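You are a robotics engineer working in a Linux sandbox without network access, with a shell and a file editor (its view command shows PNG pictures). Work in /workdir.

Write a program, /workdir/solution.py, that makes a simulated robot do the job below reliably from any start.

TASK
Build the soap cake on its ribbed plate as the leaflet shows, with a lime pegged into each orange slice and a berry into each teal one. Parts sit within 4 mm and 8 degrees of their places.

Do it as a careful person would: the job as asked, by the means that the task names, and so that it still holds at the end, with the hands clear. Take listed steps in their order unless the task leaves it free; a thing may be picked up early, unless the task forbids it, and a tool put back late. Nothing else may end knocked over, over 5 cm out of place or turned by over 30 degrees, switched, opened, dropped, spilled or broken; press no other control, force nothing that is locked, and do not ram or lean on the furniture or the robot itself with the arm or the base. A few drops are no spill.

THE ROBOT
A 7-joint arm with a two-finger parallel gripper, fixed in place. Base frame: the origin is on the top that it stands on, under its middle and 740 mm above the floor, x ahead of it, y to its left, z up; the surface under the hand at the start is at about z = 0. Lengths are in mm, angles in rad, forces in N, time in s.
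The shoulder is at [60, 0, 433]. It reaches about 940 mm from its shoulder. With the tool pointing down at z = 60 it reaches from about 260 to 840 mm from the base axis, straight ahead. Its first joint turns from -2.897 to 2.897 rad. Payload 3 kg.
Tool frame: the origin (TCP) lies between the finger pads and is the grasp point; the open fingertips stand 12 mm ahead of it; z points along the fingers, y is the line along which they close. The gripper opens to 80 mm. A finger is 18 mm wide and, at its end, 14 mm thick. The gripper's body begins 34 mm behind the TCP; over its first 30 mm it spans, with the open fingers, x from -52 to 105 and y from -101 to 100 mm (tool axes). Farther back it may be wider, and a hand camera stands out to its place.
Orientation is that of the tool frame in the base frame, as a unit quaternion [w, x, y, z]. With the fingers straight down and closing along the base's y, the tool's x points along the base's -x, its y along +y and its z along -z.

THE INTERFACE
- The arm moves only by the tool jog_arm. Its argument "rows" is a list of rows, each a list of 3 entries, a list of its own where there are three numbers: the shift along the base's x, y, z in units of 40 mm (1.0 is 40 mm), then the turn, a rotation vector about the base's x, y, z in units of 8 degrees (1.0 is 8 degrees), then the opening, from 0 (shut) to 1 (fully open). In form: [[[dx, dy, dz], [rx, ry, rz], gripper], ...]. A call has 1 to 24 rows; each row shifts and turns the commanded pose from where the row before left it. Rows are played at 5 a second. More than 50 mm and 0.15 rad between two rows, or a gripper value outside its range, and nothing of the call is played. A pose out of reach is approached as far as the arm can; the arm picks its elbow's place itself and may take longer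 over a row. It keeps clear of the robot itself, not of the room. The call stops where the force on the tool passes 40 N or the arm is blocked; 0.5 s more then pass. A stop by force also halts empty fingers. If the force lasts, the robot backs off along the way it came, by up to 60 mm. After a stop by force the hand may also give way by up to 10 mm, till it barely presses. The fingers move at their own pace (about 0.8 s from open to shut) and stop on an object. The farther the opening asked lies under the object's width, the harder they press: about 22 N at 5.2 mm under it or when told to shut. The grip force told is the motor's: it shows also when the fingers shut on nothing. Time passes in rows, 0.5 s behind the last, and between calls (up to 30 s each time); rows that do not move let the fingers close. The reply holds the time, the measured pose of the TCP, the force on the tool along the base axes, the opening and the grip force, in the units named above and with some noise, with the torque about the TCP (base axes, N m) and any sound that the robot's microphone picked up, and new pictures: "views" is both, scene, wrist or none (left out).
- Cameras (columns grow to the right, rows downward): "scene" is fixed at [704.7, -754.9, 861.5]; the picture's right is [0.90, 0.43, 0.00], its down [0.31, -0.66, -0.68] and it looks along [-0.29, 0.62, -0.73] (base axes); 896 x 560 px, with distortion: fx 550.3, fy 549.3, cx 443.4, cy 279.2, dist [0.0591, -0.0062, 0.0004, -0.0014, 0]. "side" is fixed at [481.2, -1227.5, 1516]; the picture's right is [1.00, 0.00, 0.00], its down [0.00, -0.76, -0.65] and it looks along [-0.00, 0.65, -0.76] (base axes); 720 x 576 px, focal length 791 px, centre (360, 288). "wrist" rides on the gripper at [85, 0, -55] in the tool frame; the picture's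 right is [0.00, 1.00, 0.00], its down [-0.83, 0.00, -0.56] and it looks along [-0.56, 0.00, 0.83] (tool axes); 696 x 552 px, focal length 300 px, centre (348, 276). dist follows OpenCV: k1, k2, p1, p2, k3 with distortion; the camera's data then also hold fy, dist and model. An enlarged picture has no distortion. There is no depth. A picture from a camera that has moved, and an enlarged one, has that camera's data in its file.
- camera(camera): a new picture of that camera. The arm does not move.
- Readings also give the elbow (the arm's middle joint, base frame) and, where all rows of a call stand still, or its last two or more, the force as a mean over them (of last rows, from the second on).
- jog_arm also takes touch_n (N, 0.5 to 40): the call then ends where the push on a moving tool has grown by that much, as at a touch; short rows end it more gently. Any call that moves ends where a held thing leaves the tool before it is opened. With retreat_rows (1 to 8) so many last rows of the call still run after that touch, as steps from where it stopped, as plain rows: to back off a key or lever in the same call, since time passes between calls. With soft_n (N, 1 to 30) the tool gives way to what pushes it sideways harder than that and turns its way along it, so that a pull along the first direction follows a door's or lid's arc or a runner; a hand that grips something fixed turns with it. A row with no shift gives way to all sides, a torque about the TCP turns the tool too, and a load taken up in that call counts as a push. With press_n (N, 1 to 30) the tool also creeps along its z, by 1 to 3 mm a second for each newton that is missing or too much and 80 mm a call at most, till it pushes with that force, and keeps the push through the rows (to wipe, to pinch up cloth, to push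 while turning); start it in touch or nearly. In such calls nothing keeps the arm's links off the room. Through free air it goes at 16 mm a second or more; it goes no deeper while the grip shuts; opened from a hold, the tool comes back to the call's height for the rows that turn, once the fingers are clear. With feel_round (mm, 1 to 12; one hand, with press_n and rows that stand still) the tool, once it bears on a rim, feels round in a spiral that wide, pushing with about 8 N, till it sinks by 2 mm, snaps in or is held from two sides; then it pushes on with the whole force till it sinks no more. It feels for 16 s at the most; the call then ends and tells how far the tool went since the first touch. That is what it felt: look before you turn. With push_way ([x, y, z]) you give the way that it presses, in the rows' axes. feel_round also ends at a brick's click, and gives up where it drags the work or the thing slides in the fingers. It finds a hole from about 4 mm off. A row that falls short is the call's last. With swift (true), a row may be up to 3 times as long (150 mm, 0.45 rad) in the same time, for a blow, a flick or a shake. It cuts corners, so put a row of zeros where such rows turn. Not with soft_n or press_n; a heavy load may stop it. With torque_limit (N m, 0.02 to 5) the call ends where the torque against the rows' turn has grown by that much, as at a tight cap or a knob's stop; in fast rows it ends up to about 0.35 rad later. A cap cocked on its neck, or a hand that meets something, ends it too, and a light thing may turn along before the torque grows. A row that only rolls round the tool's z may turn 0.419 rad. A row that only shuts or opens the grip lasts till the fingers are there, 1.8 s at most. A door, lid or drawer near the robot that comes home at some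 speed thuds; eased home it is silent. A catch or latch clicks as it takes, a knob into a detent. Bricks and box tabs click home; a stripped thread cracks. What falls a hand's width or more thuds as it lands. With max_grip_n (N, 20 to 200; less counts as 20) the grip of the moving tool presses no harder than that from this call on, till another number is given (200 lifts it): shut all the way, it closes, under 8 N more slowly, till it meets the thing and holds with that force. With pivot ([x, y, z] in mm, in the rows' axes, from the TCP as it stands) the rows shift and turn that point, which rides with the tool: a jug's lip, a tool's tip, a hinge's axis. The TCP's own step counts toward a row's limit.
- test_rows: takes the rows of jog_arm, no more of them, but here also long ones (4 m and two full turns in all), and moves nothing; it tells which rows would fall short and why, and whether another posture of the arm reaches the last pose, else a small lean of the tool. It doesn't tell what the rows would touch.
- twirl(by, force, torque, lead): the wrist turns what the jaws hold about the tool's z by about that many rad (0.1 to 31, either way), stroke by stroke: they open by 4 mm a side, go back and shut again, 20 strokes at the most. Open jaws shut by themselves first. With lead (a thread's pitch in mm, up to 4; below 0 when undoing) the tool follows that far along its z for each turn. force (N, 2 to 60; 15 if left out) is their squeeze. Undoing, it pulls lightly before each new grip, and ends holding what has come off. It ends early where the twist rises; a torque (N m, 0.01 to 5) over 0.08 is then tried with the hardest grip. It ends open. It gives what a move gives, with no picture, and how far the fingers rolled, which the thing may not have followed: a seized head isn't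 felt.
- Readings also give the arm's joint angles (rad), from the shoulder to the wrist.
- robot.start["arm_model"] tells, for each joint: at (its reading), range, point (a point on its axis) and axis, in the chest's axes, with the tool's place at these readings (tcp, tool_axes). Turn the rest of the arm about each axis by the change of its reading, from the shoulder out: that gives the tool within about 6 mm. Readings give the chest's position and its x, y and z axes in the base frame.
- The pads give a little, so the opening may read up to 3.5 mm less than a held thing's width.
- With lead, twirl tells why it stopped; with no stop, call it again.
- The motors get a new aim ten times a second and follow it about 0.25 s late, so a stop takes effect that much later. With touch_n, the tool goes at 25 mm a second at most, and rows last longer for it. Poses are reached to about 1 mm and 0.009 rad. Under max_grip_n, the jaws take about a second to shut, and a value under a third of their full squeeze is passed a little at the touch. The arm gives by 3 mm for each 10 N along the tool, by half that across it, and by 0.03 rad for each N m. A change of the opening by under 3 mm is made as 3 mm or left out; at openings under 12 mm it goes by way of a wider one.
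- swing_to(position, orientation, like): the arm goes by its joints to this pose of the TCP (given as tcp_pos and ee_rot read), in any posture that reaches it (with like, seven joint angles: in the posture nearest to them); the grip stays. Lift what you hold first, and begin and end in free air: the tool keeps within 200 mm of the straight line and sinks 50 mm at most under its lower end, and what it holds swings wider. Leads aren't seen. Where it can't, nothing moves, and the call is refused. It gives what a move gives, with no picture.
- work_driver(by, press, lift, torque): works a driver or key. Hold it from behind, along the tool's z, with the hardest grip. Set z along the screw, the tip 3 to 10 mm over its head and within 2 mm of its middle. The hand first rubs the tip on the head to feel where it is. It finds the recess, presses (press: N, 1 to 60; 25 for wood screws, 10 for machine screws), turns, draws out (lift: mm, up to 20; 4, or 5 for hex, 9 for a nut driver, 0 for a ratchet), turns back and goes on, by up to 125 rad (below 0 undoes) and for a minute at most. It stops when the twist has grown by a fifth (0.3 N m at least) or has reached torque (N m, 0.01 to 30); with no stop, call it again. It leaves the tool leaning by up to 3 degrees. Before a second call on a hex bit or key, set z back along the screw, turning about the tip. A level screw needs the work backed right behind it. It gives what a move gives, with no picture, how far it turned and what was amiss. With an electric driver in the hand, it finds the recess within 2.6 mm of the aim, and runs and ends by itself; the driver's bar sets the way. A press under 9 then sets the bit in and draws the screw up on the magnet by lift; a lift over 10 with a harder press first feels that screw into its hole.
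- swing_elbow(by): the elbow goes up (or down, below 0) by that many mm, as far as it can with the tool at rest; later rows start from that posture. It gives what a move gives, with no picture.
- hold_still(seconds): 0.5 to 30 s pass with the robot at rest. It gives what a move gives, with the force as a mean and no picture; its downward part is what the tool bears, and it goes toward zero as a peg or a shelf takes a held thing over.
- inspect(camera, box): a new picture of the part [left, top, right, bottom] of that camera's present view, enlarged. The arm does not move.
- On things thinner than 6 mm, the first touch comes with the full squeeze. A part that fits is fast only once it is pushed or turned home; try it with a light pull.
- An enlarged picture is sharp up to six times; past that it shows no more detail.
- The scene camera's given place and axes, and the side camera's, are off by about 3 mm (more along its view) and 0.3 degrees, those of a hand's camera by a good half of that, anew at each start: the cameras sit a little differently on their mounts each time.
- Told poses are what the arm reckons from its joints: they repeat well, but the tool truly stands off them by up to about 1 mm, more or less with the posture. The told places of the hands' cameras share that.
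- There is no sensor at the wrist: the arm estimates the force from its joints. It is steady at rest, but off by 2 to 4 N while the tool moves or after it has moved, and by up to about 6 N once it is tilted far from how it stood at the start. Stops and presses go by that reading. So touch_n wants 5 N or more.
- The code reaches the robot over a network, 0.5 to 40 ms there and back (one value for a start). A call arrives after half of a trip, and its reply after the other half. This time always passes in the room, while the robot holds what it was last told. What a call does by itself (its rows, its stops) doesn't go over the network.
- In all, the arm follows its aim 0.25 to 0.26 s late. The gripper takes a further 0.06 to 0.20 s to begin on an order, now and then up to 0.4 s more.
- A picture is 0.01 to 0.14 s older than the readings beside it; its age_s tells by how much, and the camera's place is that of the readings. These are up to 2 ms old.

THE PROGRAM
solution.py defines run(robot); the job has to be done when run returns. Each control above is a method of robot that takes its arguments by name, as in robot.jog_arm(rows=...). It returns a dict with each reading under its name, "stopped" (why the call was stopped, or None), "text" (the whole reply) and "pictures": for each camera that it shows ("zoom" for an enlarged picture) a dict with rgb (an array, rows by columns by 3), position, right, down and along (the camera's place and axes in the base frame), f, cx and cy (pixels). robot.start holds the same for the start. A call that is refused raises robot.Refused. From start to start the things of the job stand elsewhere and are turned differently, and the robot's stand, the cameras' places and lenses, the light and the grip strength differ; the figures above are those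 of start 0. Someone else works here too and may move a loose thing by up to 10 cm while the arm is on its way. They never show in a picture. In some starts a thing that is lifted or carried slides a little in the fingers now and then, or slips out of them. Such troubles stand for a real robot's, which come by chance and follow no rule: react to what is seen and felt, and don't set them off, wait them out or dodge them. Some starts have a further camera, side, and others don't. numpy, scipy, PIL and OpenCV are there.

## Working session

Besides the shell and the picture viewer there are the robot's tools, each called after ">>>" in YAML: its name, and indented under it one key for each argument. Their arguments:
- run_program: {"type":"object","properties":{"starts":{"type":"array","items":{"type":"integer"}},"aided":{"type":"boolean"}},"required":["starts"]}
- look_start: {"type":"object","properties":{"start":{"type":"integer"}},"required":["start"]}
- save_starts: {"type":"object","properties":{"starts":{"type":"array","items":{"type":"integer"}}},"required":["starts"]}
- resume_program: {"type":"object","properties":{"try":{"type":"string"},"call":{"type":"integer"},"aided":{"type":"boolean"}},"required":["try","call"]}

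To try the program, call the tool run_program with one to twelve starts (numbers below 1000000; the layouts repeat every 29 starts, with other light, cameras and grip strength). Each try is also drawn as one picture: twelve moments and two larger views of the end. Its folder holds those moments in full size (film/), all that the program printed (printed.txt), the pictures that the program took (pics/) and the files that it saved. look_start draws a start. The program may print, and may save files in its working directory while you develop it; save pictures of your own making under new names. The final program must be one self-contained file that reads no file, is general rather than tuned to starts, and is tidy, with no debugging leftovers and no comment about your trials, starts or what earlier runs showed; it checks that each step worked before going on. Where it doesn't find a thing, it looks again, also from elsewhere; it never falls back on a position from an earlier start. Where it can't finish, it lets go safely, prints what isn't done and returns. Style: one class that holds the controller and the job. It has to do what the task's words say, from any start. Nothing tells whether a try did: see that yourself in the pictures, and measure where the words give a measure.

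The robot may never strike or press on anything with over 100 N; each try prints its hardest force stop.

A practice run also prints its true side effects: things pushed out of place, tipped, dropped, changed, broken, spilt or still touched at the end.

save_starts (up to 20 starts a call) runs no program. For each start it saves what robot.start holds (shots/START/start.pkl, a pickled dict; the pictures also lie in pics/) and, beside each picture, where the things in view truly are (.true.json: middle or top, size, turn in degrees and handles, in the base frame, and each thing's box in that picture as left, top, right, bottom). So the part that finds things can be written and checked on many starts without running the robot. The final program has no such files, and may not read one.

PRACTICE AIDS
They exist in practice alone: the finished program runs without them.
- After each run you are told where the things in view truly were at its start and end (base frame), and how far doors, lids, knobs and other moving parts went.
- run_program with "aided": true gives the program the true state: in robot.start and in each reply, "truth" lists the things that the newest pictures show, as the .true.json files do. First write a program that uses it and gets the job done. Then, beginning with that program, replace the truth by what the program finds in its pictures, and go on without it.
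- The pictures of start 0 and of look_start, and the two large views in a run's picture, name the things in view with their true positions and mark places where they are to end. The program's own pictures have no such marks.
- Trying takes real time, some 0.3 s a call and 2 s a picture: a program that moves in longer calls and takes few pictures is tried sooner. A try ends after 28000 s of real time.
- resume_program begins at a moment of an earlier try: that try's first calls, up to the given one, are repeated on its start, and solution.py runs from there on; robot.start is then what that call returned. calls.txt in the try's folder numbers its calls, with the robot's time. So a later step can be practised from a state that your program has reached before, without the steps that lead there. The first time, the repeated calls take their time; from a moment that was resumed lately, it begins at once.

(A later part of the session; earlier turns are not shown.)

```bash
cd /workdir; cat src/6_job.py src/9_run.py
```

```text
    # ------------------------------------------------------------ choosing the next move

    def part_in(self, slot):
        return next((part for part in self.parts if sits_in(part, slot)), None)

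    def empty_slots(self):
        return sorted((slot for slot in self.slots if not self.part_in(slot)), key=lambda slot: RECIPE.index(slot.kind))

    def loose_parts(self):
        return besides(self.parts, [self.part_in(slot) for slot in self.slots])

    def maps(self, without=()):
        return Record(low=self.ground(without), high=self.airspace(), near=self.joints, failed=self.failed,
                      plate=self.plate)

    def cake_goals(self, maps, kind, pose):
        """Goals on the cake for a part that is due, the best kind first."""
        empty = self.empty_slots()
        vacant = [slot for slot in empty if is_vacant(maps.low, slot)]
        slots = [slot for slot in vacant if slot.kind == kind == empty[0].kind]
        if not slots:
            return
        poses = np.concatenate([variants(kind, slot.pose) for slot in slots])
        if kind not in TOPPINGS:
            yield from (make_goals(poses, drop) for drop in (0, 8))
            return
        floor = poses[:, 2, 3].min() + PEG_LENGTH
        yield make_goals(poses, 5, 0, floor)
        if kind != "lime" or pose[2, 3] > floor - 20 and tilt(pose) < 30 * DEG:
            yield make_goals(poses, PEG_DROP, PEG_GIVE, floor)
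            return
        # A lime that can only be held by its tips goes crosswise into a hole and is set right with a second grasp.
        for slots in (slots, [slot for slot in vacant if slot.kind == "berry"]):
            poses = np.reshape([slot.pose @ turn(Z, steps(24)) for slot in slots], (-1, 4, 4))
            yield make_goals(poses, PEG_DROP, PEG_GIVE, floor)

    def plan_onto_cake(self, part, maps):
        picks = (best_pick(maps, part.kind, part.pose, goals) for goals in self.cake_goals(maps, part.kind, part.pose))
        return next(filter(None, picks), None)

    def plan_regrasp(self, part, maps):
        """A pick that lays a part on the mat so that the next grasp can finish it, or at least more upright."""
        kind, spots = part.kind, free_spots(maps)
        for rest in RESTS[kind]:
            goals = resting_goals(kind, rest, spots)
            if tilt(rest) < tilt(part.pose) + 15 * DEG and best_pick(maps, kind, part.pose, goals):
                sequels = [self.plan_onto_cake(Record(kind=kind, pose=pose), maps) for pose in goals.poses[:16]]
                costs = np.array([sequel.cost if sequel else np.inf for sequel in sequels])
                goals.poses = goals.poses[:16][costs < costs.min() + 1.5]
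                pick = best_pick(maps, kind, part.pose, goals)
                if pick:
                    return pick
        lower = table_goals(maps, kind, tilt(part.pose) - 20 * DEG)
        return next(filter(None, (best_pick(maps, kind, part.pose, goals) for goals in lower)), None)

    def plan_set_aside(self, part, maps, grasps=None):
        """A pick that moves a part, lying as it does, to a free spot."""
        spots = free_spots(maps)
        spots = spots[length(spots - part.pose[:3, 3]) > 60]
        goals = resting_goals(part.kind, shift(-part.pose[:3, 3]) @ part.pose, spots)
        return best_pick(maps, part.kind, part.pose, goals, grasps)

    def plan_swivel(self, part, maps):
        """An approach from which a standing lime that no grasp fits can be turned on its peg."""
        standing = part.kind == "lime" and tilt(part.pose) < 10 * DEG and part.pose[2, 3] < BOARD_TOP + 5
        if standing and not self.plan_set_aside(part, Record(**{**vars(maps), "failed": []})):
            return self.plan_set_aside(part, maps, STRADDLES)
        return None

    def in_the_way(self, part, pegged_too=False):
        """The loose, later or, if asked, pegged parts that keep the hand from a part, or that part from its place."""
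        settled = [other for other in besides(self.parts, self.loose_parts())
                   if RECIPE.index(other.kind) <= RECIPE.index("core" if pegged_too else part.kind)]
        maps = self.maps(besides(self.parts, settled))
        pick = not pegged_too and self.plan_onto_cake(part, maps) or self.plan_set_aside(part, maps)
        if not pick:
            return []
        load, void = carry(pick.hold, CORNERS[part.kind]), blank_ground(part.pose[:3, 3], -1000)
        points = np.concatenate([carry(end.tool, hand_points(end.opening, np.r_[load, (load + load.mean(0)) / 2]))
                                 for end in (pick, pick.delivery)])
        return [other for other in besides(self.parts, settled + [part])
                if headroom(with_parts(void, [other]), points, 4) < FINGER_GAP]

    def attempts(self, due):
        """Planners with their parts: straight onto the cake, else for a regrasp, else to make room."""
        lying = [part for part in self.loose_parts() if part.kind in TOPPINGS and tilt(part.pose) > 60 * DEG]
        shaded = [part for part in lying if length((part.pose - self.plate)[:2, 3]) < CAKE_SHADOW]
        fallen = [part for part in shaded if part.pose[2, 3] > PLATE_FLOOR + SLICE_HEIGHT - 5]
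        for part in shaded if len(self.empty_slots()) > 15 else besides(fallen, due):
            yield self.plan_set_aside, part
            yield from ((self.plan_set_aside, other) for other in self.in_the_way(part))
        for part in due:
            yield self.plan_onto_cake, part
            if not besides([part], lying):
                yield self.plan_regrasp, part
        yield from ((self.plan_regrasp, part) for part in besides(due, lying))
        yield from ((self.plan_set_aside, other) for part in due for other in self.in_the_way(part))
        yield from ((self.plan_set_aside, part) for part in due)
        yield from ((self.plan_set_aside, other) for part in fallen for other in self.in_the_way(part, pegged_too=True))
        yield from ((self.plan_swivel, part) for part in due)

    def next_pick(self):
        """The part to take next and how. Awkward parts go first, while there is a choice of places."""
        kind = self.empty_slots()[0].kind
        due = sorted((part for part in self.loose_parts() if part.kind == kind),
                     key=lambda part: (part.pose[2, 3] < 45, -round(tilt(part.pose), 1), -length(part.pose[:2, 3])))
        for planner, part in self.attempts(due):
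            plan = planner(part, self.maps([part]))
            if plan:
                return part, plan
        self.failed, self.parts = [], besides(self.parts, due)
        self.study([Record(kind=kind, place=middle(kind, part.pose), views=[]) for part in due])
        raise RuntimeError(f"no grasp for any {kind} part")

    # ------------------------------------------------------------ picking and placing

    def fit_closely(self, kind, pose, information, slack):
        """Fits a part to one enlarged view. Returns its pose and the fit's support."""
        view = self.zoom(middle(kind, pose), REACH[kind] + 18)
        return fit([view], kind, pose, information, slack) if view else (pose, 0.0)

    def check_reach(self, tool):
        if "would fall short" in self.robot.test_rows(rows=self.rows_to(tool, 40)[:24])["text"]:
            self.failed.append(tool)
            raise RuntimeError("the arm cannot go straight down here")

    def descend(self, tool, stages, way=np.zeros((1, 3))):
        """Goes down to a pose in stages of (height over it, mm a row). Returns how far over it the hand ends."""
        for height, step in stages:
            if not self.glide(shift(on_way(way, height)) @ tool, step, touch_n=TOUCH_FORCE):
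                break
        return self.tool[2, 3] - tool[2, 3]

    def withdraw(self, *shifts):
        for pose in shift(shifts) @ self.tool:
            self.glide(pose, 12)

    def hover(self, plan):
        try:
            self.travel(plan.hover)
        except RuntimeError:
            if not self.load_lost():
                self.failed.append(plan.tool)
            raise

    def reach_for(self, part, plan):
        """Looks at a part from above and brings the open fingers down round it."""
        self.set_grip(plan.opening)
        self.hover(plan)
        self.rest()
        pose, support = self.fit_closely(part.kind, part.pose, trust([5, 5, 0.3, 0.3, 0.3, 10]), 6.0)
        if support < 0.4:
            self.failed.append(plan.tool)
            self.forget(part)
            self.search(part.pose[:3, 3])
            raise RuntimeError(f"the {part.kind} part does not show where it was")
        moved, part.pose = length(middle(part.kind, pose) - middle(part.kind, part.pose)), pose
        tool = pose @ np.linalg.inv(plan.hold)
        if moved > 3 or length(turn_between(tool, plan.tool)) > 8 * DEG and part.kind not in ROUND:
            raise RuntimeError(f"the {part.kind} part has shifted")
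        self.check_reach(tool)
        self.forget(part)
        if self.descend(tool, ((35, 5), (LAST_STRETCH, 3), (0, 1.5), (0, 1.5)), plan.way) > 2.5:
            self.give_up(part, plan)

    def give_up(self, part, plan):
        self.failed.append(plan.tool)
        self.set_grip(plan.opening)
        self.withdraw(*plan.way[1:])
        self.search(part.pose[:3, 3])
        raise RuntimeError(f"the fingers missed the {part.kind} part")

    def swivel(self, lime, plan):
        """Turns a lime on its peg with a slow push at its far tip."""
        self.reach_for(lime, plan)
        start = self.tool
        push = -np.sign(lime.pose[:3, 1] @ start[:3, 2]) * lime.pose[:3, 1] * (self.reading["width"] / 2 - 5)
        self.glide(shift(push) @ start, 1.5, touch_n=TOUCH_FORCE)
        self.glide(shift(-10 * unit(push)) @ self.tool, 3)
        self.withdraw(*plan.way[1:])
        self.find_again("lime", middle("lime", lime.pose))

    def pick(self, part, plan):
        """Takes a part and lifts it."""
        self.reach_for(part, plan)
        self.set_grip(0)
        hold = np.linalg.inv(self.tool) @ part.pose
        hold[1, 3] = plan.hold[1, 3]
        hold, width = squared(part.kind, hold, plan.width)
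        if not width - 6 < self.reading["width"] < plan.width + 2.5:
            self.give_up(part, plan)
        self.load = Record(kind=part.kind, hold=hold, width=width, gauge=self.reading["width"], tries=0,
                           goals=[Record(**{**vars(plan.goals), "drop": plan.goals.drop + 1.5})])
        self.withdraw(*plan.way[1:])
        self.check_load()

    def check_load(self):
        """Measures how the load lies in the fingers, or searches for it if it has slipped out."""
        load = self.load
        self.rest()
        if abs(self.reading["width"] - load.gauge) > 1.5:
            self.rest(2.0)
        load.gauge = self.reading["width"]
        if load.gauge < EMPTY_WIDTH:
            self.load, place = None, self.tool[:3, 3]
            self.unsure |= length((self.tool - self.plate)[:2, 3]) < 180
            self.set_grip(80)
            self.search(place)
            raise RuntimeError(f"the {load.kind} part slipped out of the fingers")
        pose = self.tool @ load.hold
        view = self.zoom(middle(load.kind, pose), REACH[load.kind] + 18)
        if view:
            load.hold = np.linalg.inv(view.tool) @ fit_in_hand(view, load.kind, view.tool @ load.hold)

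    def deliver(self):
        """Carries the load to where it was picked for or, failing that, to a free spot, and lets go of it there."""
        load, maps = self.load, self.maps()
        load.tries += 1
        options = chain(load.goals if load.tries < 4 else [], table_goals(maps, load.kind, np.pi),
                        last_resort_goals(maps, load.kind, load.hold))
        plan = next(filter(None, (best_delivery(maps, load.kind, load.hold, load.width, goals) for goals in options)),
                    None)
        if plan is None:
            raise RuntimeError(f"no place to put the {load.kind} part")
        planned = load.hold
        try:
            self.hover(plan)
        finally:
            self.check_load()
        if distance_between(load.kind, planned, load.hold) > 4:
            raise RuntimeError(f"the {load.kind} part slid in the fingers")
        goal = plan.goal
        slot = min(self.slots, key=lambda slot: length((slot.pose - goal)[:3, 3]))
        slot = slot if length((slot.pose - goal)[:3, 3]) < 9 else None
        if slot and slot.base:
            view = self.zoom(carry(slot.pose, Z * PEG_LENGTH), 25)
            self.measure_holes([slot], [view] if view else [], 0.3)
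            goal[:3, 3] = slot.pose[:3, 3]
        self.lower(goal, plan.raised, maps.low, NUDGES[load.kind in TOPPINGS] if slot else [(0, 0)])
        self.set_grip(plan.opening)
        self.load = None
        self.withdraw(Z * HOVER)
        self.rest()
        if slot:
            self.confirm(load.kind, goal)
        else:
            self.find_again(load.kind, middle(load.kind, goal))

    def lower(self, goal, raised, ground, nudges):
        """Sets the load gently into its seat; where it meets an edge, it is lifted and tried a little aside."""
        load = self.load
        entry = max(-headroom(ground, carry(goal, CORNERS[load.kind]), 4), raised)
        axes = goal if load.kind in SLICES else upright_axes(self.tool)
        self.check_reach(shift(Z * raised) @ goal @ np.linalg.inv(load.hold))
        for nudge in nudges:
            tool = shift(axes[:3, :2] @ nudge) @ goal @ np.linalg.inv(load.hold)
            stages = [(height, step) for height, step in ((entry + 9, 5), (entry + 3, 2))
                      if height < self.tool[2, 3] - tool[2, 3] + 1]
            short = self.descend(tool, stages + [(raised or -0.7, 1.5)])
            seated = short < (max(9.5, raised + 1.1) if load.kind in TOPPINGS else raised + 1.6)
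            seated |= nudge is nudges[-1] and short < 5
            if seated and abs(self.reading["width"] - load.gauge) < 1.5:
                return
            self.withdraw(Z * 4)
            self.check_load()
        self.failed.append(tool)
        self.unsure = True
        self.withdraw(Z * HOVER)
        raise RuntimeError(f"the {load.kind} part does not go into its place")

    # ------------------------------------------------------------ checking the work

    def confirm(self, kind, pose):
        """Looks whether the part that was let go is in its slot; if it is not, searches for it."""
        place = middle(kind, pose)
        if kind in HOLES:
            hole = carry(pose, HOLES[kind])
            seen = locate_hole([view for view in [self.zoom(hole, 30)] if view], hole, (3, 3, 0.1))
            pose = None if seen is None else shift(seen - hole) @ pose
        else:
            upright = shift(pose[:3, 3]) @ turn(Z, np.arctan2(pose[1, 0], pose[0, 0]))
            pose, support = self.fit_closely(kind, upright, trust([1, 1, 1, 2, 2, 10]), 4.0)
            pose = pose if support > 0.4 else None
        if pose is None:
            self.unsure = True
            self.find_again(kind, place)
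            raise RuntimeError(f"the {kind} part does not show in its place")
        self.parts.append(Record(kind=kind, pose=pose))
        self.unsure |= all(slot.kind != kind for slot in self.empty_slots())

    def measure_holes(self, slots, views, height_doubt):
        """Moves toppings' places, and the parts under them, to the holes that the views show.

        Returns the parts whose holes do not show. What all holes stand too high or too low by is the camera's error.
        """
        bases, unseen = [self.part_in(slot.base) for slot in slots], []
        for slot, base in zip(slots, bases):
            hole = carry(base.pose, HOLES[base.kind])
            seen = locate_hole(views, hole, (3, 3, height_doubt))
            if seen is None:
                unseen.append(base)
            else:
                base.pose, slot.pose[:3, 3] = shift(seen - hole) @ base.pose, seen - Z * PEG_LENGTH
        found = besides(bases, unseen)
        error = np.median([base.pose[2, 3] - PLATE_FLOOR for base in found] + [0])
        for base in found:
            base.pose = shift(-Z * error) @ base.pose
        return unseen

    def inspect(self):
        """Looks the cake over from three sides, measuring the open holes and the toppings."""
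        centre, count = carry(self.plate, Z * (PLATE_FLOOR + SLICE_HEIGHT)), len(self.parts)
        views = [view for view in (self.zoom(centre, 95) for _ in self.tour(centre, 3, 220, (58, 72), 1.0)) if view]
        if len(views) < 2:
            raise RuntimeError("the cake cannot be looked over")
        self.unsure = False
        for part in self.parts:
            if part.kind in TOPPINGS and length((part.pose - self.plate)[:2, 3]) < 80:
                part.pose, support = fit(views, part.kind, part.pose, trust([3, 3, 3, 4, 4, 10]), 4.0)
                if support < 0.35:
                    self.forget(part)
        ground = self.ground()
        vacant = [slot for slot in self.slots if slot.base and self.part_in(slot.base) and is_vacant(ground, slot)]
        self.parts = besides(self.parts, self.measure_holes(vacant, views, 1))
        if len(self.parts) < count:
            self.search(centre)

    # ------------------------------------------------------------ the job

    def step(self):
        """Does the one thing that the state of the work calls for. True once the cake is complete."""
        if self.load:
            return self.deliver()
        if not self.slots:
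            return self.survey()
        empty = self.empty_slots()
        due = empty[0].kind if empty else None
        lost = [kind for kind in RECIPE if self.missing(kind)]
        if self.unsure:
            return self.inspect()
        if lost and (self.searches == 0 or due in lost and all(part.kind != due for part in self.loose_parts())):
            places = carry(self.mat, [(0, 0, 0), (280, 0, 0), (-280, 0, 0), (0, 200, 0), (0, -200, 0)])
            self.search(places[self.searches % len(places)])
            if any(self.missing(kind) for kind in lost):
                raise RuntimeError(f"not found yet: {', '.join(filter(self.missing, RECIPE))}")
        elif empty:
            part, plan = self.next_pick()
            (self.swivel if plan.grasps is STRADDLES else self.pick)(part, plan)
        return not empty

    def let_go(self):
        """Puts a load down where that is safe, else straight below, and lifts the hand clear."""
        for _ in range(2):
            if self.load:
                self.load.goals = []
                with suppress(RuntimeError):
                    self.deliver()
        if self.load:
            self.glide(shift(-Z * self.tool[2, 3]) @ self.tool, 1.5, touch_n=TOUCH_FORCE)
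            self.set_grip(self.reading["width"] + 12)
        self.withdraw(Z * HOVER)

    def build(self):
        """Works step by step until the cake is complete, or until many steps have brought it no further."""
        idle, fewest = 0, np.inf
        while idle < MOST_IDLE_STEPS:
            try:
                if self.step():
                    print("The cake is complete.")
                    return
            except (RuntimeError, ValueError, self.robot.Refused) as setback:
                print(f"Setback: {setback}.")
            idle += 1
            if self.slots and len(self.empty_slots()) < fewest:
                idle, fewest = 0, len(self.empty_slots())
        self.let_go()
        print("Not done:", ", ".join(slot.kind for slot in self.empty_slots()) or "the cake could not be checked")


def run(robot):
    CakeBuilder(robot).build()
```

```bash
cd /workdir; cat tmp/sim.py | head -60; ls runs/044_start205/pics | head -30; cat runs/044_start205/pics/005_wrist.json; head -30 runs/044_start205/calls.txt
```

```text
"""offline plan simulation from the first saved state of a layout (tmp/states/N.pkl -> path)"""
from st import *
import os,time,re
def first_state(s):
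    fs=[f for f in glob.glob('/workdir/runs/*/dbg/*_state.pkl') if int(re.search(r'start(\d+)',f)[1])==s]
    best=None
    for run in sorted({f.split('/')[3][:3] for f in fs})[::-1]:
        n=min(int(os.path.basename(f)[:3]) for f in fs if f.split('/')[3][:3]==run); b=state(run,s,n)
        if best is None or len(b.parts)>len(best.parts): best=b
    h=best.furniture.height; old=np.abs(h-BOARD_TOP)<.2; h[old]=MAT_TOP; sg=np.sign(carry(np.linalg.inv(best.mat),best.plate[:3,3])[1]); paint(best.furniture,carry(best.mat@shift([-220.5*sg,31.7*sg,0]),slab((162,210),BOARD_TOP)))
    return best
def desc(T): return f"lean {180-np.degrees(tilt(T)):.0f} cam {np.degrees(np.arcsin(np.clip(T[2,0],-1,1))):.0f} sl {np.degrees(np.arcsin(T[2,1])):.0f}"
def simulate(s,b,thr=5):
    T0=time.time(); n=0; idle=0; b.study=lambda spots:None; b.failed=[]; rng=np.random.default_rng(s)
    while b.empty_slots() and idle<7:
        n+=1; t0=time.time(); k=b.empty_slots()[0].kind; due=[p for p in b.loose_parts() if p.kind==k]
        if not due:
            sl=b.empty_slots()[0]; print('   missing',sl.kind); b.parts.append(Record(kind=sl.kind,pose=sl.pose)); continue
        try: part,pick=b.next_pick()
        except RuntimeError as e:
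            print('   FAIL',e,[(middle(k,p.pose).round(),int(np.degrees(tilt(p.pose)))) for p in due],f'{time.time()-t0:.0f}s'); continue
        b.forget(part); d=pick.delivery; new=Record(kind=part.kind,pose=d.goal)
        oncake=length((d.goal-b.plate)[:2,3])<70
        if tilt(d.goal)>.01:
            r=min(RESTS[part.kind],key=lambda r:abs(tilt(r)-tilt(d.goal))); up=d.goal[2,:3]; cands=(r@turn(Z,steps(72 if part.kind in ROUND else 2)))[:,2,:3]; want=cands[(cands@up).argmax()]
            ax=np.cross(want,up); new.pose=d.goal@turn(unit(ax),np.arcsin(length(ax)))
            if not oncake: new.pose[2,3]+=MAT_TOP-carry(new.pose,CORNERS[part.kind])[:,2].min()
        cake=any(sits_in(new,sl) for sl in b.slots); idle=0 if cake else idle+1
        if not oncake: new.pose=turned_in_place(part.kind,new.pose,Z*rng.normal()*.1)
        if pick.cost>thr or not cake or time.time()-t0>10:
            print(f"   {part.kind} {middle(part.kind,part.pose).round()} t{np.degrees(tilt(part.pose)):.0f} c{pick.cost:.1f} w{pick.width:.0f}/{pick.opening:.0f} [{desc(pick.tool)}] -> {'cake' if oncake else d.goal[:2,3].round()} t{np.degrees(tilt(d.goal)):.0f} [{desc(d.tool)}] up {d.raised:.1f} {time.time()-t0:.0f}s".replace('. ',' ').replace('.]',']').replace(' sl 0','').replace(' sl -0',''))
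        b.parts.append(new); b.reading['joint angles']=d.hover
    print(s,'moves',n,'left',len(b.empty_slots()),round(time.time()-T0),'s',flush=True)
if __name__=='__main__':
    for s in map(int,sys.argv[1:]): simulate(s,first_state(s))
000_scene.json
000_scene.png
000_side.json
000_side.png
000_wrist.json
000_wrist.png
005_wrist.json
005_wrist.png
006_zoom.json
006_zoom.png
011_wrist.json
011_wrist.png
012_zoom.json
012_zoom.png
017_wrist.json
017_wrist.png
018_zoom.json
018_zoom.png
021_wrist.json
021_wrist.png
022_zoom.json
022_zoom.png
026_zoom.json
026_zoom.png
031_zoom.json
031_zoom.png
037_zoom.json
037_zoom.png
045_zoom.json
045_zoom.png
{"position": [340.7, 85.5, 471.8], "right": [0.0049, 1.0, -0.002], "down": [0.8449, -0.0031, 0.535], "along": [0.5349, -0.0044, -0.8449], "f": 300.0, "cx": 348.0, "cy": 276.0, "age_s": 0.032}1 3.3 s jog_arm
2 4.7 s swing_to
3 5.7 s hold_still
4 5.7 s camera
5 5.7 s inspect
6 8.9 s swing_to
7 12.0 s swing_to
8 13.0 s hold_still
9 13.0 s camera
10 13.1 s inspect
11 14.8 s swing_to
12 16.5 s swing_to
13 17.5 s hold_still
14 17.5 s camera
15 17.5 s inspect
16 19.8 s swing_to
17 20.8 s hold_still
18 20.8 s camera
19 20.8 s inspect
20 24.2 s swing_to
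21 25.2 s hold_still
22 25.2 s inspect
23 27.4 s swing_to
24 29.6 s swing_to
25 30.6 s hold_still
26 30.6 s inspect
27 33.3 s swing_to
28 35.9 s swing_to
29 38.5 s swing_to
30 39.5 s hold_still
```

```bash
cd /workdir; cat src/3_plan.py src/4_grasp.py
```

```text
def blank_ground(centre, level):
    """A flat height map, a cell to the mm."""
    return Record(origin=np.round(centre[:2]) - 750, height=np.full((1500, 1500), level, np.float32), grown={})


def with_parts(ground, parts):
    """A copy of a height map with these parts on it."""
    ground = Record(origin=ground.origin, height=ground.height.copy(), grown={})
    for part in parts:
        for piece in SHAPES[part.kind]:
            paint(ground, carry(part.pose, piece))
    return ground


def slab(size, top):
    return lattice((-size[0] / 2, size[0] / 2), (-size[1] / 2, size[1] / 2), (0, top))


def leaflet_pieces(views):
    """The leaflet's plane (positive in front), and pieces that wrap it and bar the wall behind it."""
    points = find_leaflet(views)
    if len(points) < 25:
        raise RuntimeError("the leaflet is not to be seen")
    centre = points.mean(0)
    normal = np.linalg.svd(points - centre, full_matrices=False)[2][2]
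    normal = normal * np.sign(normal[2])
    across, front = unit(np.cross(Z, normal)), unit(normal * [1, 1, 0])
    slope = normal[2] / (normal @ front)
    foot = frame(front, across, Z, centre * [1, 1, 0] + front * slope * centre[2])
    low, high = np.percentile((points - centre) @ across, (0.5, 99.5))
    offsets, contrast = np.arange(high - LEAFLET_HALF + 15, low + LEAFLET_HALF - 15), 0
    for view in views:
        for side in (1, -1):
            edge = lattice([0], offsets + side * LEAFLET_HALF, np.arange(20, 220, 5))
            edge[:, 0] = -slope * edge[:, 2]
            inner, outer = (project(view, carry(foot, edge + Y * side * step))[0] for step in (-4, 4))
            pixels = np.array([inner, outer])
            shown = (in_picture(view, pixels) * sample(uncovered(view), pixels)).min(0)
            contrast -= (np.clip(np.diff(sample(brightness(view), pixels), axis=0)[0], -0.2, 0.2) * shown)
    foot = foot @ shift(Y * offsets[contrast.reshape(len(offsets), -1).sum(1).argmax()] if len(offsets) else 0 * Y)
    back = -slope * LEAFLET_TOP
    sheet = [[x, y, z] for x, z in ((3, 0), (back + 3, LEAFLET_TOP), (back - 30, LEAFLET_TOP), (back - 30, 0))
             for y in (-LEAFLET_HALF - 6, LEAFLET_HALF + 6)]
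    wall = lattice((back - 260, back - 48), (-900, 900), (0, 900))
    return np.r_[normal, -normal @ centre], [carry(foot, sheet), carry(foot, wall)]


def in_sight(ground, place, eye):
    """Whether nothing but the thing at a place stands between it and an eye."""
    ray = place + np.arange(45, 250, 3)[:, None] * unit(eye - place)
    return min(headroom(ground, ray, 1), body_room(ray)) > 8


def worth_a_view(spot, eye, ground):
    way = unit(eye - spot.place)
    return (length(eye - spot.place) < 480 and way[2] > 0.5 and len(spot.views) < 4
            and in_sight(ground, spot.place, eye)
            and all(way @ unit(view.camera[:3, 3] - spot.place) < np.cos(14 * DEG) for view in spot.views))


def well_seen(spot):
    ways = np.array([unit(view.camera[:3, 3] - spot.place) for view in spot.views])
    return len(ways) > 2 and (ways @ ways.T).min() < np.cos(30 * DEG)


# ---------------------------------------------------------------- planning

GRIP_FORCE = 25
LEAFLET_HALF, LEAFLET_TOP = 210, 275
TRAVEL_FLOOR, TRAVEL_GAP, TRAVEL_MARGIN = 75.0, 14.0, 12
LONGEST_SWING = (1, 1, 1, 1, 1.3, 1.3, 2)
FINGER_GAP, HOVER, TABLE_DROP, PEG_DROP = 1.0, 48.0, 3.0, 9.0
# By how much a part may lean when it is let go: lying on the mat, and with its peg in a hole.
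TABLE_GIVE, PEG_GIVE = 21 * DEG, 15 * DEG
# The cake keeps the hand from what lies this near to its middle.
CAKE_SHADOW = 170
# The slants at which the hand may come down, each for the last stretch and for the way over it; plumb first.
SLANTS, LAST_STRETCH = ((0, 0), (0, 0.25), (0, 0.6), (0, 1.2), (0.85, 0.85)), 6
TOUCH_FORCE, EMPTY_WIDTH = 8, 4
MOST_IDLE_STEPS = 30
# Offsets at which a part is tried in its seat: slices and the core, then toppings.
NUDGES = ([(0, 0), (0.8, 1), (0.8, -1), (-1, 0), (2, 0), (-0.6, 1.8), (-0.6, -1.8), (1.6, 2.3), (1.6, -2.3), (0.5, 0)],
          [(0, 0), (2, 0), (-2, 0), (0, 2), (0, -2), (4, 0), (-4, 0)])


def cake_slots(plate):
    """The eighteen places of the cake; a topping's place is the hole of its base."""
    slots = [Record(kind=SLICES[index % 2], base=None,
                    pose=plate @ turn(Z, angle) @ shift([SLICE_RADIUS, 0, PLATE_FLOOR]))
             for index, angle in enumerate(steps(8))]
    slots.append(Record(kind="core", base=None, pose=plate @ shift(Z * PLATE_FLOOR)))
    topping = {"orange": "lime", "teal": "berry", "core": "cream"}
    return slots + [Record(kind=topping[base.kind], base=base,
                           pose=base.pose @ shift(HOLES[base.kind] - Z * PEG_LENGTH) @ turn(Z, np.pi / 2))
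                    for base in slots]


def best_posture(ground, tool, near, stickiness=0.03):
    """An easy posture for a tool pose, like a given one, that keeps the arm off the height map; or None."""
    options = postures(tool)
    order = np.argsort(awkwardness(options) + stickiness * ((options - near) ** 2).sum(1))
    if len(options):
        options = options[order[np.unique((np.linspace(0, 1, 30) ** 1.5 * (len(order) - 1)).astype(int))]]
        clear = (headroom(ground, arm_points(options), TRAVEL_MARGIN) > 8) & (arm_body_room(options) > 0)
        if clear.any():
            return options[clear.argmax()]
    return None


def way_is_clear(ground, way, points):
    """Whether swings through postures keep hand, load and arm over the height map; the ends may be a little tight."""
    joints = np.concatenate([np.linspace(a, b, int(np.abs(b - a).max() / 0.03) + 7) for a, b in zip(way, way[1:])])
    points, arm = carry(arm_frames(joints)[2], points), arm_points(joints)
    room = np.min([headroom(ground, points, TRAVEL_MARGIN), headroom(ground, arm, TRAVEL_MARGIN) + 10,
                   body_room(points) - BODY_GAP, arm_body_room(joints)], 0)
    return (room > np.minimum(np.clip(room[-1] - 2, -2, 4), room[0] - 2 + 0.5 * np.arange(len(room)))).all()


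def clear_way(ground, start, goal, points):
    """A list of postures that leads clear from one to another, straight or by way of others; or None."""
    def raised(joints, z):
        tool = arm_frames(joints)[2]
        lifted = best_posture(ground, shift(Z * max(z - tool[2, 3], 0)) @ tool, joints, 3.0)
        return joints if lifted is None else lifted

    def homed(joints):
        place = arm_frames(joints)[2][:3, 3] - SHOULDER
        return np.array([np.arctan2(place[1], place[0]), -0.2, 0, 2.4, 0, 0.94, joints[6]])

    def candidates():
        yield [goal]
        for z in (200, 300, 400):
            ends = [raised(start, z), raised(goal, z)]
            yield from ([ends[0], goal], [ends[1], goal], ends + [goal])
        yield [raised(start, 300), homed(start), homed(goal), raised(goal, 300), goal]
        chance = np.random.default_rng(0)
        for spread in np.linspace(0.1, 0.5, 200):
            shares = np.sort(chance.random((chance.integers(1, 3), 1)), 0)
            bends = start + shares * (goal - start) + chance.normal(0, spread, (len(shares), 7))
            yield [*np.clip(bends, LIMITS[:, 0] + 0.1, LIMITS[:, 1] - 0.1), goal]

    return next((way for way in candidates() if way_is_clear(ground, [start] + way, points)), None)


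# ---------------------------------------------------------------- planning grasps

def farthest(points, axis):
    """The spot of a shape that lies farthest out along an axis."""
    extent = points @ axis
    return points[extent > extent.max() - 0.3].mean(0)


def pinch(centre, axis, width, cost):
    """A way to pinch a part: the two spots that the pads touch, the line along which they close, and a cost."""
    axis = unit(np.array(axis))
    return centre + np.outer((-0.5, 0.5), width * axis), axis, cost


def lime_pinches():
    """By the faces, from tip to tip, or from the peg's end to the rind; a lime that lies flat is not quite level."""
    body, _, peg = SHAPES["lime"]
    faces = ((0, 29.5, 0), (9, 28, 1.5), (-9, 28, 1.5), (0, 32.5, 3), (8, 31, 4), (-8, 31, 4),
             (15, 26, 6), (-15, 26, 6), (17, 24.5, 9), (-17, 24.5, 9))
    lines = [pinch((0, y, z), X, 12.9 - abs(y) / 18, cost) for y, z, cost in faces]
    for skew, z in lattice(np.array([12, -12, 20, -20]) * DEG, (29.5, 32)):
        lines.append(pinch((0, 0, z), carry(turn(Z, skew), X), 12.9 + 18 * abs(np.sin(skew)), 12 * abs(skew) + z - 28))
    for skew in (28, -28, 35, -35):
        lines.append(pinch((0, 0, 28.5), carry(turn(Z, skew * DEG), X), 0.8 * abs(skew), 0.4 * abs(skew)))
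    for axis in unit(lattice((0, 0.07, -0.07), [1], (0, 0.2, -0.2, 0.4, -0.4))):
        lines.append((np.array([farthest(body, -axis), farthest(body, axis)]), axis, 1 + 6 * abs(axis[1] * axis[2])))
    for axis in unit(lattice((0, 0.1, -0.1), (0, 0.27, -0.27, 0.58, -0.58, 1, -1), [1])):
        lines.append((np.array([farthest(peg, -axis), farthest(body, axis)]), axis, 1 + 3 * axis[1] ** 2))
    return lines


def slice_pinches():
    """Top to bottom, across the wide end, from the narrow end or a flank to the far side, or corner to corner."""
    lines = [pinch((4, 0, 20), Z, 39.6, 0.3)]
    for z, extra in ((24.5, 0), (31, 0.2), (34.5, 0.5), (12, 0.6)):
        lines += [pinch((0, 0, z), X, 52.7, extra), pinch((20.7, 0, z), Y, 59, 1 + extra)]
        lines += [pinch((10.3, 4.3 * side, z), (0.382, 0.924 * side, 0), 54.5, 0.6 + extra) for side in (1, -1)]
    for side, z, angle in lattice((1, -1), (28, 36.5), (37, 40, 43.5)):
        corners = np.array([(-26.4, -10.05 * side, z), (20.7, 29.5 * side, z)])
        lines.append((corners, carry(turn(Z, side * angle * DEG), X), 6))
    return lines


def pinches(kind):
    if kind == "lime":
        return lime_pinches()
    if kind in SLICES:
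        return slice_pinches()
    heights, width = {"core": ((51.7, 29), 54.3), "berry": ((22.5,), 19.8), "cream": ((19,), 32)}[kind]
    lines = [pinch((0, 0, z), axis, width, 0) for z in heights for axis in ring(1, 0, 20)[:10]]
    if kind == "berry":
        lines += [pinch((0, 0, 22.5), axis, 21, 2.5) for rise in (0.35, 0.7) for axis in ring(1, rise, 16)]
        lines.append(pinch((0, 0, 16.5), Z, 33, 1.5))
    return lines


def grasp_table(kind, lines):
    """Grasps along lines, from every side and with various spots of the pads: the part's poses in the tool frame,
    the widths and the costs."""
    rim = lattice(np.linspace(-1, 1, 5), [0], [1]) * ((6.4, 0, 9.4) if kind == "lime" else (5, 0, 9))
    spots = np.r_[lattice((-5, 0, 5), [0], (0, 3.5, 6, 8)), lattice((-2.5, 2.5), [0], [8]), rim]
    turns = turn(Y, steps(144 if kind == "lime" else 96 if kind in SLICES else 48))[:, None] @ shift(-spots)
    holds, widths, costs = [], [], []
    for ends, axis, cost in lines:
        ahead = unit(np.cross(np.cross(axis, X if abs(axis[2]) > 0.7 else -Z), axis))
        tools = frame(np.cross(axis, ahead), axis, ahead, ends.mean(0)) @ turns
        options = np.linalg.inv([tools, tools @ turn(Z, np.pi)]).reshape(-1, 4, 4)
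        on_pads = (np.abs(carry(options, ends)[..., ::2]) < PAD_REACH).all((1, 2))
        options = options[on_pads & (carry(options, CORNERS[kind])[..., 2].min(1) > -28)]
        holds.append(options)
        widths.append(np.full(len(options), (ends[1] - ends[0]) @ axis))
        costs.append(cost + (length(carry(options, ends.mean(0)) - PAD_MIDDLE) / 7) ** 2)
    return np.concatenate(holds), np.concatenate(widths), np.concatenate(costs)


GRASPS = {kind: grasp_table(kind, pinches(kind)) for kind in RECIPE}
# Ways to straddle a lime's rind that are too high to hold it, but low enough to push it.
STRADDLES = grasp_table("lime", [pinch((0, 0, z), carry(turn(Z, skew * DEG), Y), 47, 2 * z + abs(skew))
                                 for skew, z in lattice((15, -15, 21, -21, 27, -27), np.arange(22, 28))])


def squared(kind, hold, width):
    """The hold and the width once the fingers have closed: they turn a lime's faces square to the pads."""
    if kind != "lime" or abs(hold[1, 0]) < 0.8:
        return hold, width
    axis = np.cross(hold[:3, 0], Y) * np.sign(hold[1, 0])
    return turned_in_place(kind, hold, unit(axis) * np.arcsin(length(axis))), min(width, 12.9)


def hand_room(ground, tools, opening, margin, stride=1):
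    """How far the hand could sink before it came too near to the height map or to the robot's own body."""
    fingers, body = carry(tools, finger_points(opening, stride)), carry(tools, BODY_SKIN[::2 * stride - 1])
    room = np.minimum(headroom(ground, fingers, margin), headroom(ground, body, margin + 5) - margin / 5)
    room -= FINGER_GAP
    return np.minimum(room, hand_body_room(tools, opening, stride))


def lean_cost(tools):
    """Grows as the hand leans, most where one finger or the camera gets low."""
    lean, slant, camera_dip = np.pi - tilt(tools), np.abs(tools[..., 2, 1]), np.maximum(-tools[..., 2, 0], 0)
    cost = (lean / (45 * DEG)) ** 2 + (slant / 0.3) ** 2 + 0.6 * camera_dip
    return np.where((lean < 82 * DEG) & (slant < 0.43), cost, np.inf)


def drop_cost(height):
    """Grows with the height over its goal at which a part is let go."""
    height = np.maximum(height, 0)
    return 0.1 * height + (height / 6) ** 2


def rough_costs(maps, tools, widths, drop):
    """Quick costs of hand poses, infinite for those that are plainly blocked or out of reach."""
    span = carry(tools, -207 * Z) - SHOULDER
    axial = (span * tools[:, :3, 2]).sum(1)
    stretch = np.hypot(axial, np.sqrt(length(span) ** 2 - axial ** 2) - 88)
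    facing = (unit(span * [1, 1, 0]) * tools[:, :3, 0]).sum(1)
    costs = lean_cost(tools) + (np.maximum(stretch - 675, 0) / 22) ** 2 + 0.05 * (1 + facing)
    costs[stretch > 716] = np.inf
    misgivings = sum(np.maximum(4 - length(carry(tools, 40 * np.eye(3)) - carry(failed, 40 * np.eye(3))).max(1) / 5, 0)
                     for failed in maps.failed)
    costs += np.where(misgivings < 7, misgivings, np.inf)
    hopeful = np.flatnonzero(np.isfinite(costs))
    for first in range(0, len(hopeful), 2000):
        batch = hopeful[first:first + 2000]
        room = hand_room(maps.low, tools[batch], np.broadcast_to(widths, costs.shape)[batch] + 6, 1, 7)
        costs[batch[room < -drop]] = np.inf
    return costs


def on_way(way, heights):
    """The shifts at given heights on a way, which is given by its shifts from the lowest up."""
    return np.stack([np.interp(heights, way[:, 2], way[:, axis]) for axis in (0, 1)] + [heights], -1)


def ways_out(maps, tool, opening, load, up, slants):
    """Clear ways from a pose to a hover over it, plumb or slanting away from the robot."""
    points = hand_points(opening, load)
    lift = max(HOVER, TRAVEL_GAP - headroom(maps.high, carry(tool, points), TRAVEL_MARGIN))
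    aside, heights = unit(np.cross(tool[:3, 1], Z)), lift * np.linspace(0.1, 1, 20) ** 2
    aside *= np.sign(aside @ (tool[:3, 3] - SHOULDER))
    for low, high in slants:
        way = np.cumsum([0 * up, LAST_STRETCH * (up + low * aside), (lift - LAST_STRETCH) * (up + high * aside)], 0)
        tools = shift(on_way(way, heights)) @ tool
        path = carry(tools, points)
        if hand_body_room(tools, opening).min() < 0 or body_room(path[5:]).min() < BODY_GAP:
            continue
        if not way[:, :2].any() or (all(headroom(maps.low, path, 2) > np.minimum(heights - 2, FINGER_GAP))
                                    and headroom(maps.high, path[-1], TRAVEL_MARGIN) > 4):
            yield way


def approach(maps, tool, width, load, drop=0, free=False):
    """How the hand comes down to a pose, or to within a drop of it: plumb or, if free to, aslant. None if it cannot."""
    # Fingers that close along a slope need a wider opening to pass a part on a plumb way.
    plumb_gap = 5 + 2 * (12 - load[:, 2].min()) * abs(tool[2, 1] / tool[2, 2])
    options = []
    for cost, margin, gap in ((0, 7, 26), (0.15, 6, 14), (0.5, 4, 10), (1.0, 2, 8), (2.0, 1, 6)):
        opening = min(width + gap, 80)
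        raised = max(-hand_room(maps.low, tool, np.array([width, opening]), margin).min(), 0)
        if raised <= drop and (free or opening - width >= plumb_gap):
            options.append((cost + drop_cost(raised), opening, raised))
    if not options:
        return None
    cost, opening, raised = min(options)
    tool = shift(Z * raised) @ tool
    joints = best_posture(maps.low, tool, maps.near)
    if joints is None:
        return None
    up = Z if opening - width >= plumb_gap else (Z - tool[2, 1] * tool[:3, 1]) / (1 - tool[2, 1] ** 2)
    for way in ways_out(maps, tool, opening, load, up, SLANTS if free else SLANTS[:1]):
        hover = best_posture(maps.high, shift(way[-1]) @ tool, joints, 3.0)
        change = np.inf if hover is None else np.abs(hover - joints).max()
        if change < 1.3:
            cost += 0.5 * awkwardness(joints) + length(way[-1, :2]) / way[-1, 2] + 8 * max(change - 0.6, 0)
            return Record(tool=tool, opening=opening, raised=raised, way=way, hover=hover, cost=cost)
    return None


def make_goals(poses, drop, give=0.0, floor=-np.inf):
    """Poses for a part, the height and the lean at which it may be let go, and the level of a top under the fingers."""
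    return Record(poses=poses, drop=drop, give=give, floor=floor)


def tippings(goals):
    """The angles by which a part may be off its goal about the pinch line when it is let go, and their costs."""
    shares = np.linspace(-1, 1, 7) if goals.give else np.zeros(1)
    return shares * goals.give, 2 * shares ** 2


def delivery_costs(holds, goals):
    """The least that it can cost to let go of a part at the goals, for each of many holds."""
    least, grasps = np.full(len(holds), np.inf), np.linalg.inv(holds)
    for angle, extra in zip(*tippings(goals)):
        tools = goals.poses[0] @ turn(holds[:, 1, :3] * angle) @ grasps
        raised = goals.floor + FINGER_GAP - tools[:, 2, 3] + np.abs(tools[:, 2, :3]) @ (9, 0, 12)
        least = np.where(raised <= goals.drop, np.minimum(least, lean_cost(tools) + drop_cost(raised) + extra), least)
    return least


def delivery_options(maps, kind, hold, width, goals):
    """The most promising poses in which a held part could be let go, each with a quick cost."""
    angles, extras = tippings(goals)
    poses = goals.poses @ turn(hold[1, :3], angles)[:, None]
    lowest = (poses[..., 2, :3] @ CORNERS[kind].T).min(-1)
    poses = (shift((lowest[len(angles) // 2] - lowest)[..., None] * Z) @ poses).reshape(-1, 4, 4)
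    costs = rough_costs(maps, poses @ np.linalg.inv(hold), width, goals.drop) + np.repeat(extras, len(goals.poses))
    return [(poses[index], costs[index]) for index in np.argsort(costs)[:24] if np.isfinite(costs[index])]


def best_delivery(maps, kind, hold, width, goals, options=None):
    """The cheapest approach that brings a held part to one of the goals, or None."""
    best = None
    for pose, cost in options or delivery_options(maps, kind, hold, width, goals):
        if best and cost > best.cost - 0.1:
            break
        option = approach(maps, pose @ np.linalg.inv(hold), width, carry(hold, CORNERS[kind]), goals.drop)
        if option and (best is None or option.cost + cost < best.cost):
            best = Record(**{**vars(option), "cost": option.cost + cost}, goal=pose)
    return best


def best_pick(maps, kind, pose, goals, grasps=None):
    """The cheapest approach to a part with a grasp that can also bring it to one of the goals, or None."""
    if not len(goals.poses):
        return None
    holds, widths, costs = grasps or GRASPS[kind]
    usable = np.isfinite(lean_cost(pose[:3, :3] @ np.swapaxes(holds[:, :3, :3], 1, 2)))
    holds, widths, costs = holds[usable], widths[usable], costs[usable]
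    later = delivery_costs(holds, goals)
    holds, widths, costs, later = (values[np.isfinite(later)] for values in (holds, widths, costs, later))
    tools = pose @ np.linalg.inv(holds)
    costs = costs + rough_costs(maps, tools, widths, 0)
    best, patience = None, 400
    for index in np.argsort(costs + later)[:np.isfinite(costs).sum()]:
        if patience < 0 or best and costs[index] + later[index] > best.cost - 0.3:
            break
        roomy = hand_room(maps.low, tools[index], widths[index] + 6, 1) >= 0
        closed = squared(kind, holds[index], widths[index])
        options = roomy and delivery_options(maps, kind, *closed, goals)
        pick = options and approach(maps, tools[index], widths[index], carry(holds[index], CORNERS[kind]), free=True)
        delivery = pick and best_delivery(maps, kind, *closed, goals, options)
        patience -= (1 if options else 0.1) * (10 if best else 1)
        if delivery and (best is None or costs[index] + pick.cost + delivery.cost < best.cost):
            best = Record(**{**vars(pick), "cost": costs[index] + pick.cost + delivery.cost},
                          hold=holds[index], width=widths[index], goals=goals, delivery=delivery, grasps=grasps)
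    return best


def free_spots(maps):
    """A few places on the mat, within easy reach, away from the cake and with the most room round them."""
    level = maps.low.height[::5, ::5]
    places = maps.low.origin + 5 * np.moveaxis(np.indices(level.shape), 0, -1)
    flat, room = (5 * cv2.distanceTransform(mask.astype(np.uint8), cv2.DIST_L2, 5)
                  for mask in (level == MAT_TOP, level <= MAT_TOP))
    score = np.minimum(room, 130) - 0.5 * np.maximum(np.abs(length(places - SHOULDER[:2]) - 470) - 100, 0)
    score[(flat < 42) | (length(places - maps.plate[:2, 3]) < CAKE_SHADOW + 15)] = -np.inf
    spots = []
    while len(spots) < 3 and np.isfinite(score.max()):
        spots.append(np.r_[places.reshape(-1, 2)[score.argmax()], MAT_TOP])
        score[length(places - spots[-1][:2]) < 70] = -np.inf
    return np.array(spots).reshape(-1, 3)


def resting_goals(kind, rest, spots, give=0.0):
    """Goals for a part that is to rest in a given way on one of the spots, with several headings."""
    lying = rest @ shift(-MIDDLE[kind])
    lying = shift(-Z * carry(lying, CORNERS[kind])[:, 2].min()) @ lying
    poses = (shift(spots)[:, None] @ turn(Z, steps(8)) @ lying).reshape(-1, 4, 4)
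    return make_goals(poses, TABLE_DROP, give)


def table_goals(maps, kind, most_tilt):
    """Goals for laying a part on the mat, the most upright first; a lying one may be let go at a lean."""
    spots = free_spots(maps)
    for rest in RESTS[kind]:
        for roll in steps(10 if kind in ROUND and tilt(rest) > 0 else 2 if kind == "lime" else 1):
            if tilt(rest) < most_tilt:
                yield resting_goals(kind, rest @ turn(Z, roll), spots, TABLE_GIVE * (abs(rest[0, 2]) > 0.5))


def last_resort_goals(maps, kind, hold):
    """Goals for a part that hangs askew in the fingers: it is set on the mat as it is, and left to settle."""
    yield resting_goals(kind, turn(X, np.pi) @ shift(-hold[:3, 3]) @ hold, free_spots(maps), TABLE_GIVE)


def variants(kind, pose):
    """The poses in which a part looks the same as in the given one."""
    return pose @ turn(Z, steps(36 if kind in ROUND else 2 if kind == "lime" else 1))


def sits_in(part, slot):
    return (part.kind == slot.kind and length(middle(part.kind, part.pose) - middle(slot.kind, slot.pose)) < 3
            and tilt(part.pose) < 6 * DEG and (slot.base is not None or part.pose[2, 3] < slot.pose[2, 3] + 1.3)
            and (variants(slot.kind, slot.pose)[:, :3, 0] @ part.pose[:3, 0]).max() > np.cos(6 * DEG))


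def is_vacant(ground, slot):
    body = SHAPES[slot.kind][0]
    inner = np.concatenate([body * [share, share, 1] for share in (0.1, 0.35, 0.6, 0.8)])
    return headroom(ground, carry(slot.pose, inner), 0) > -6
```

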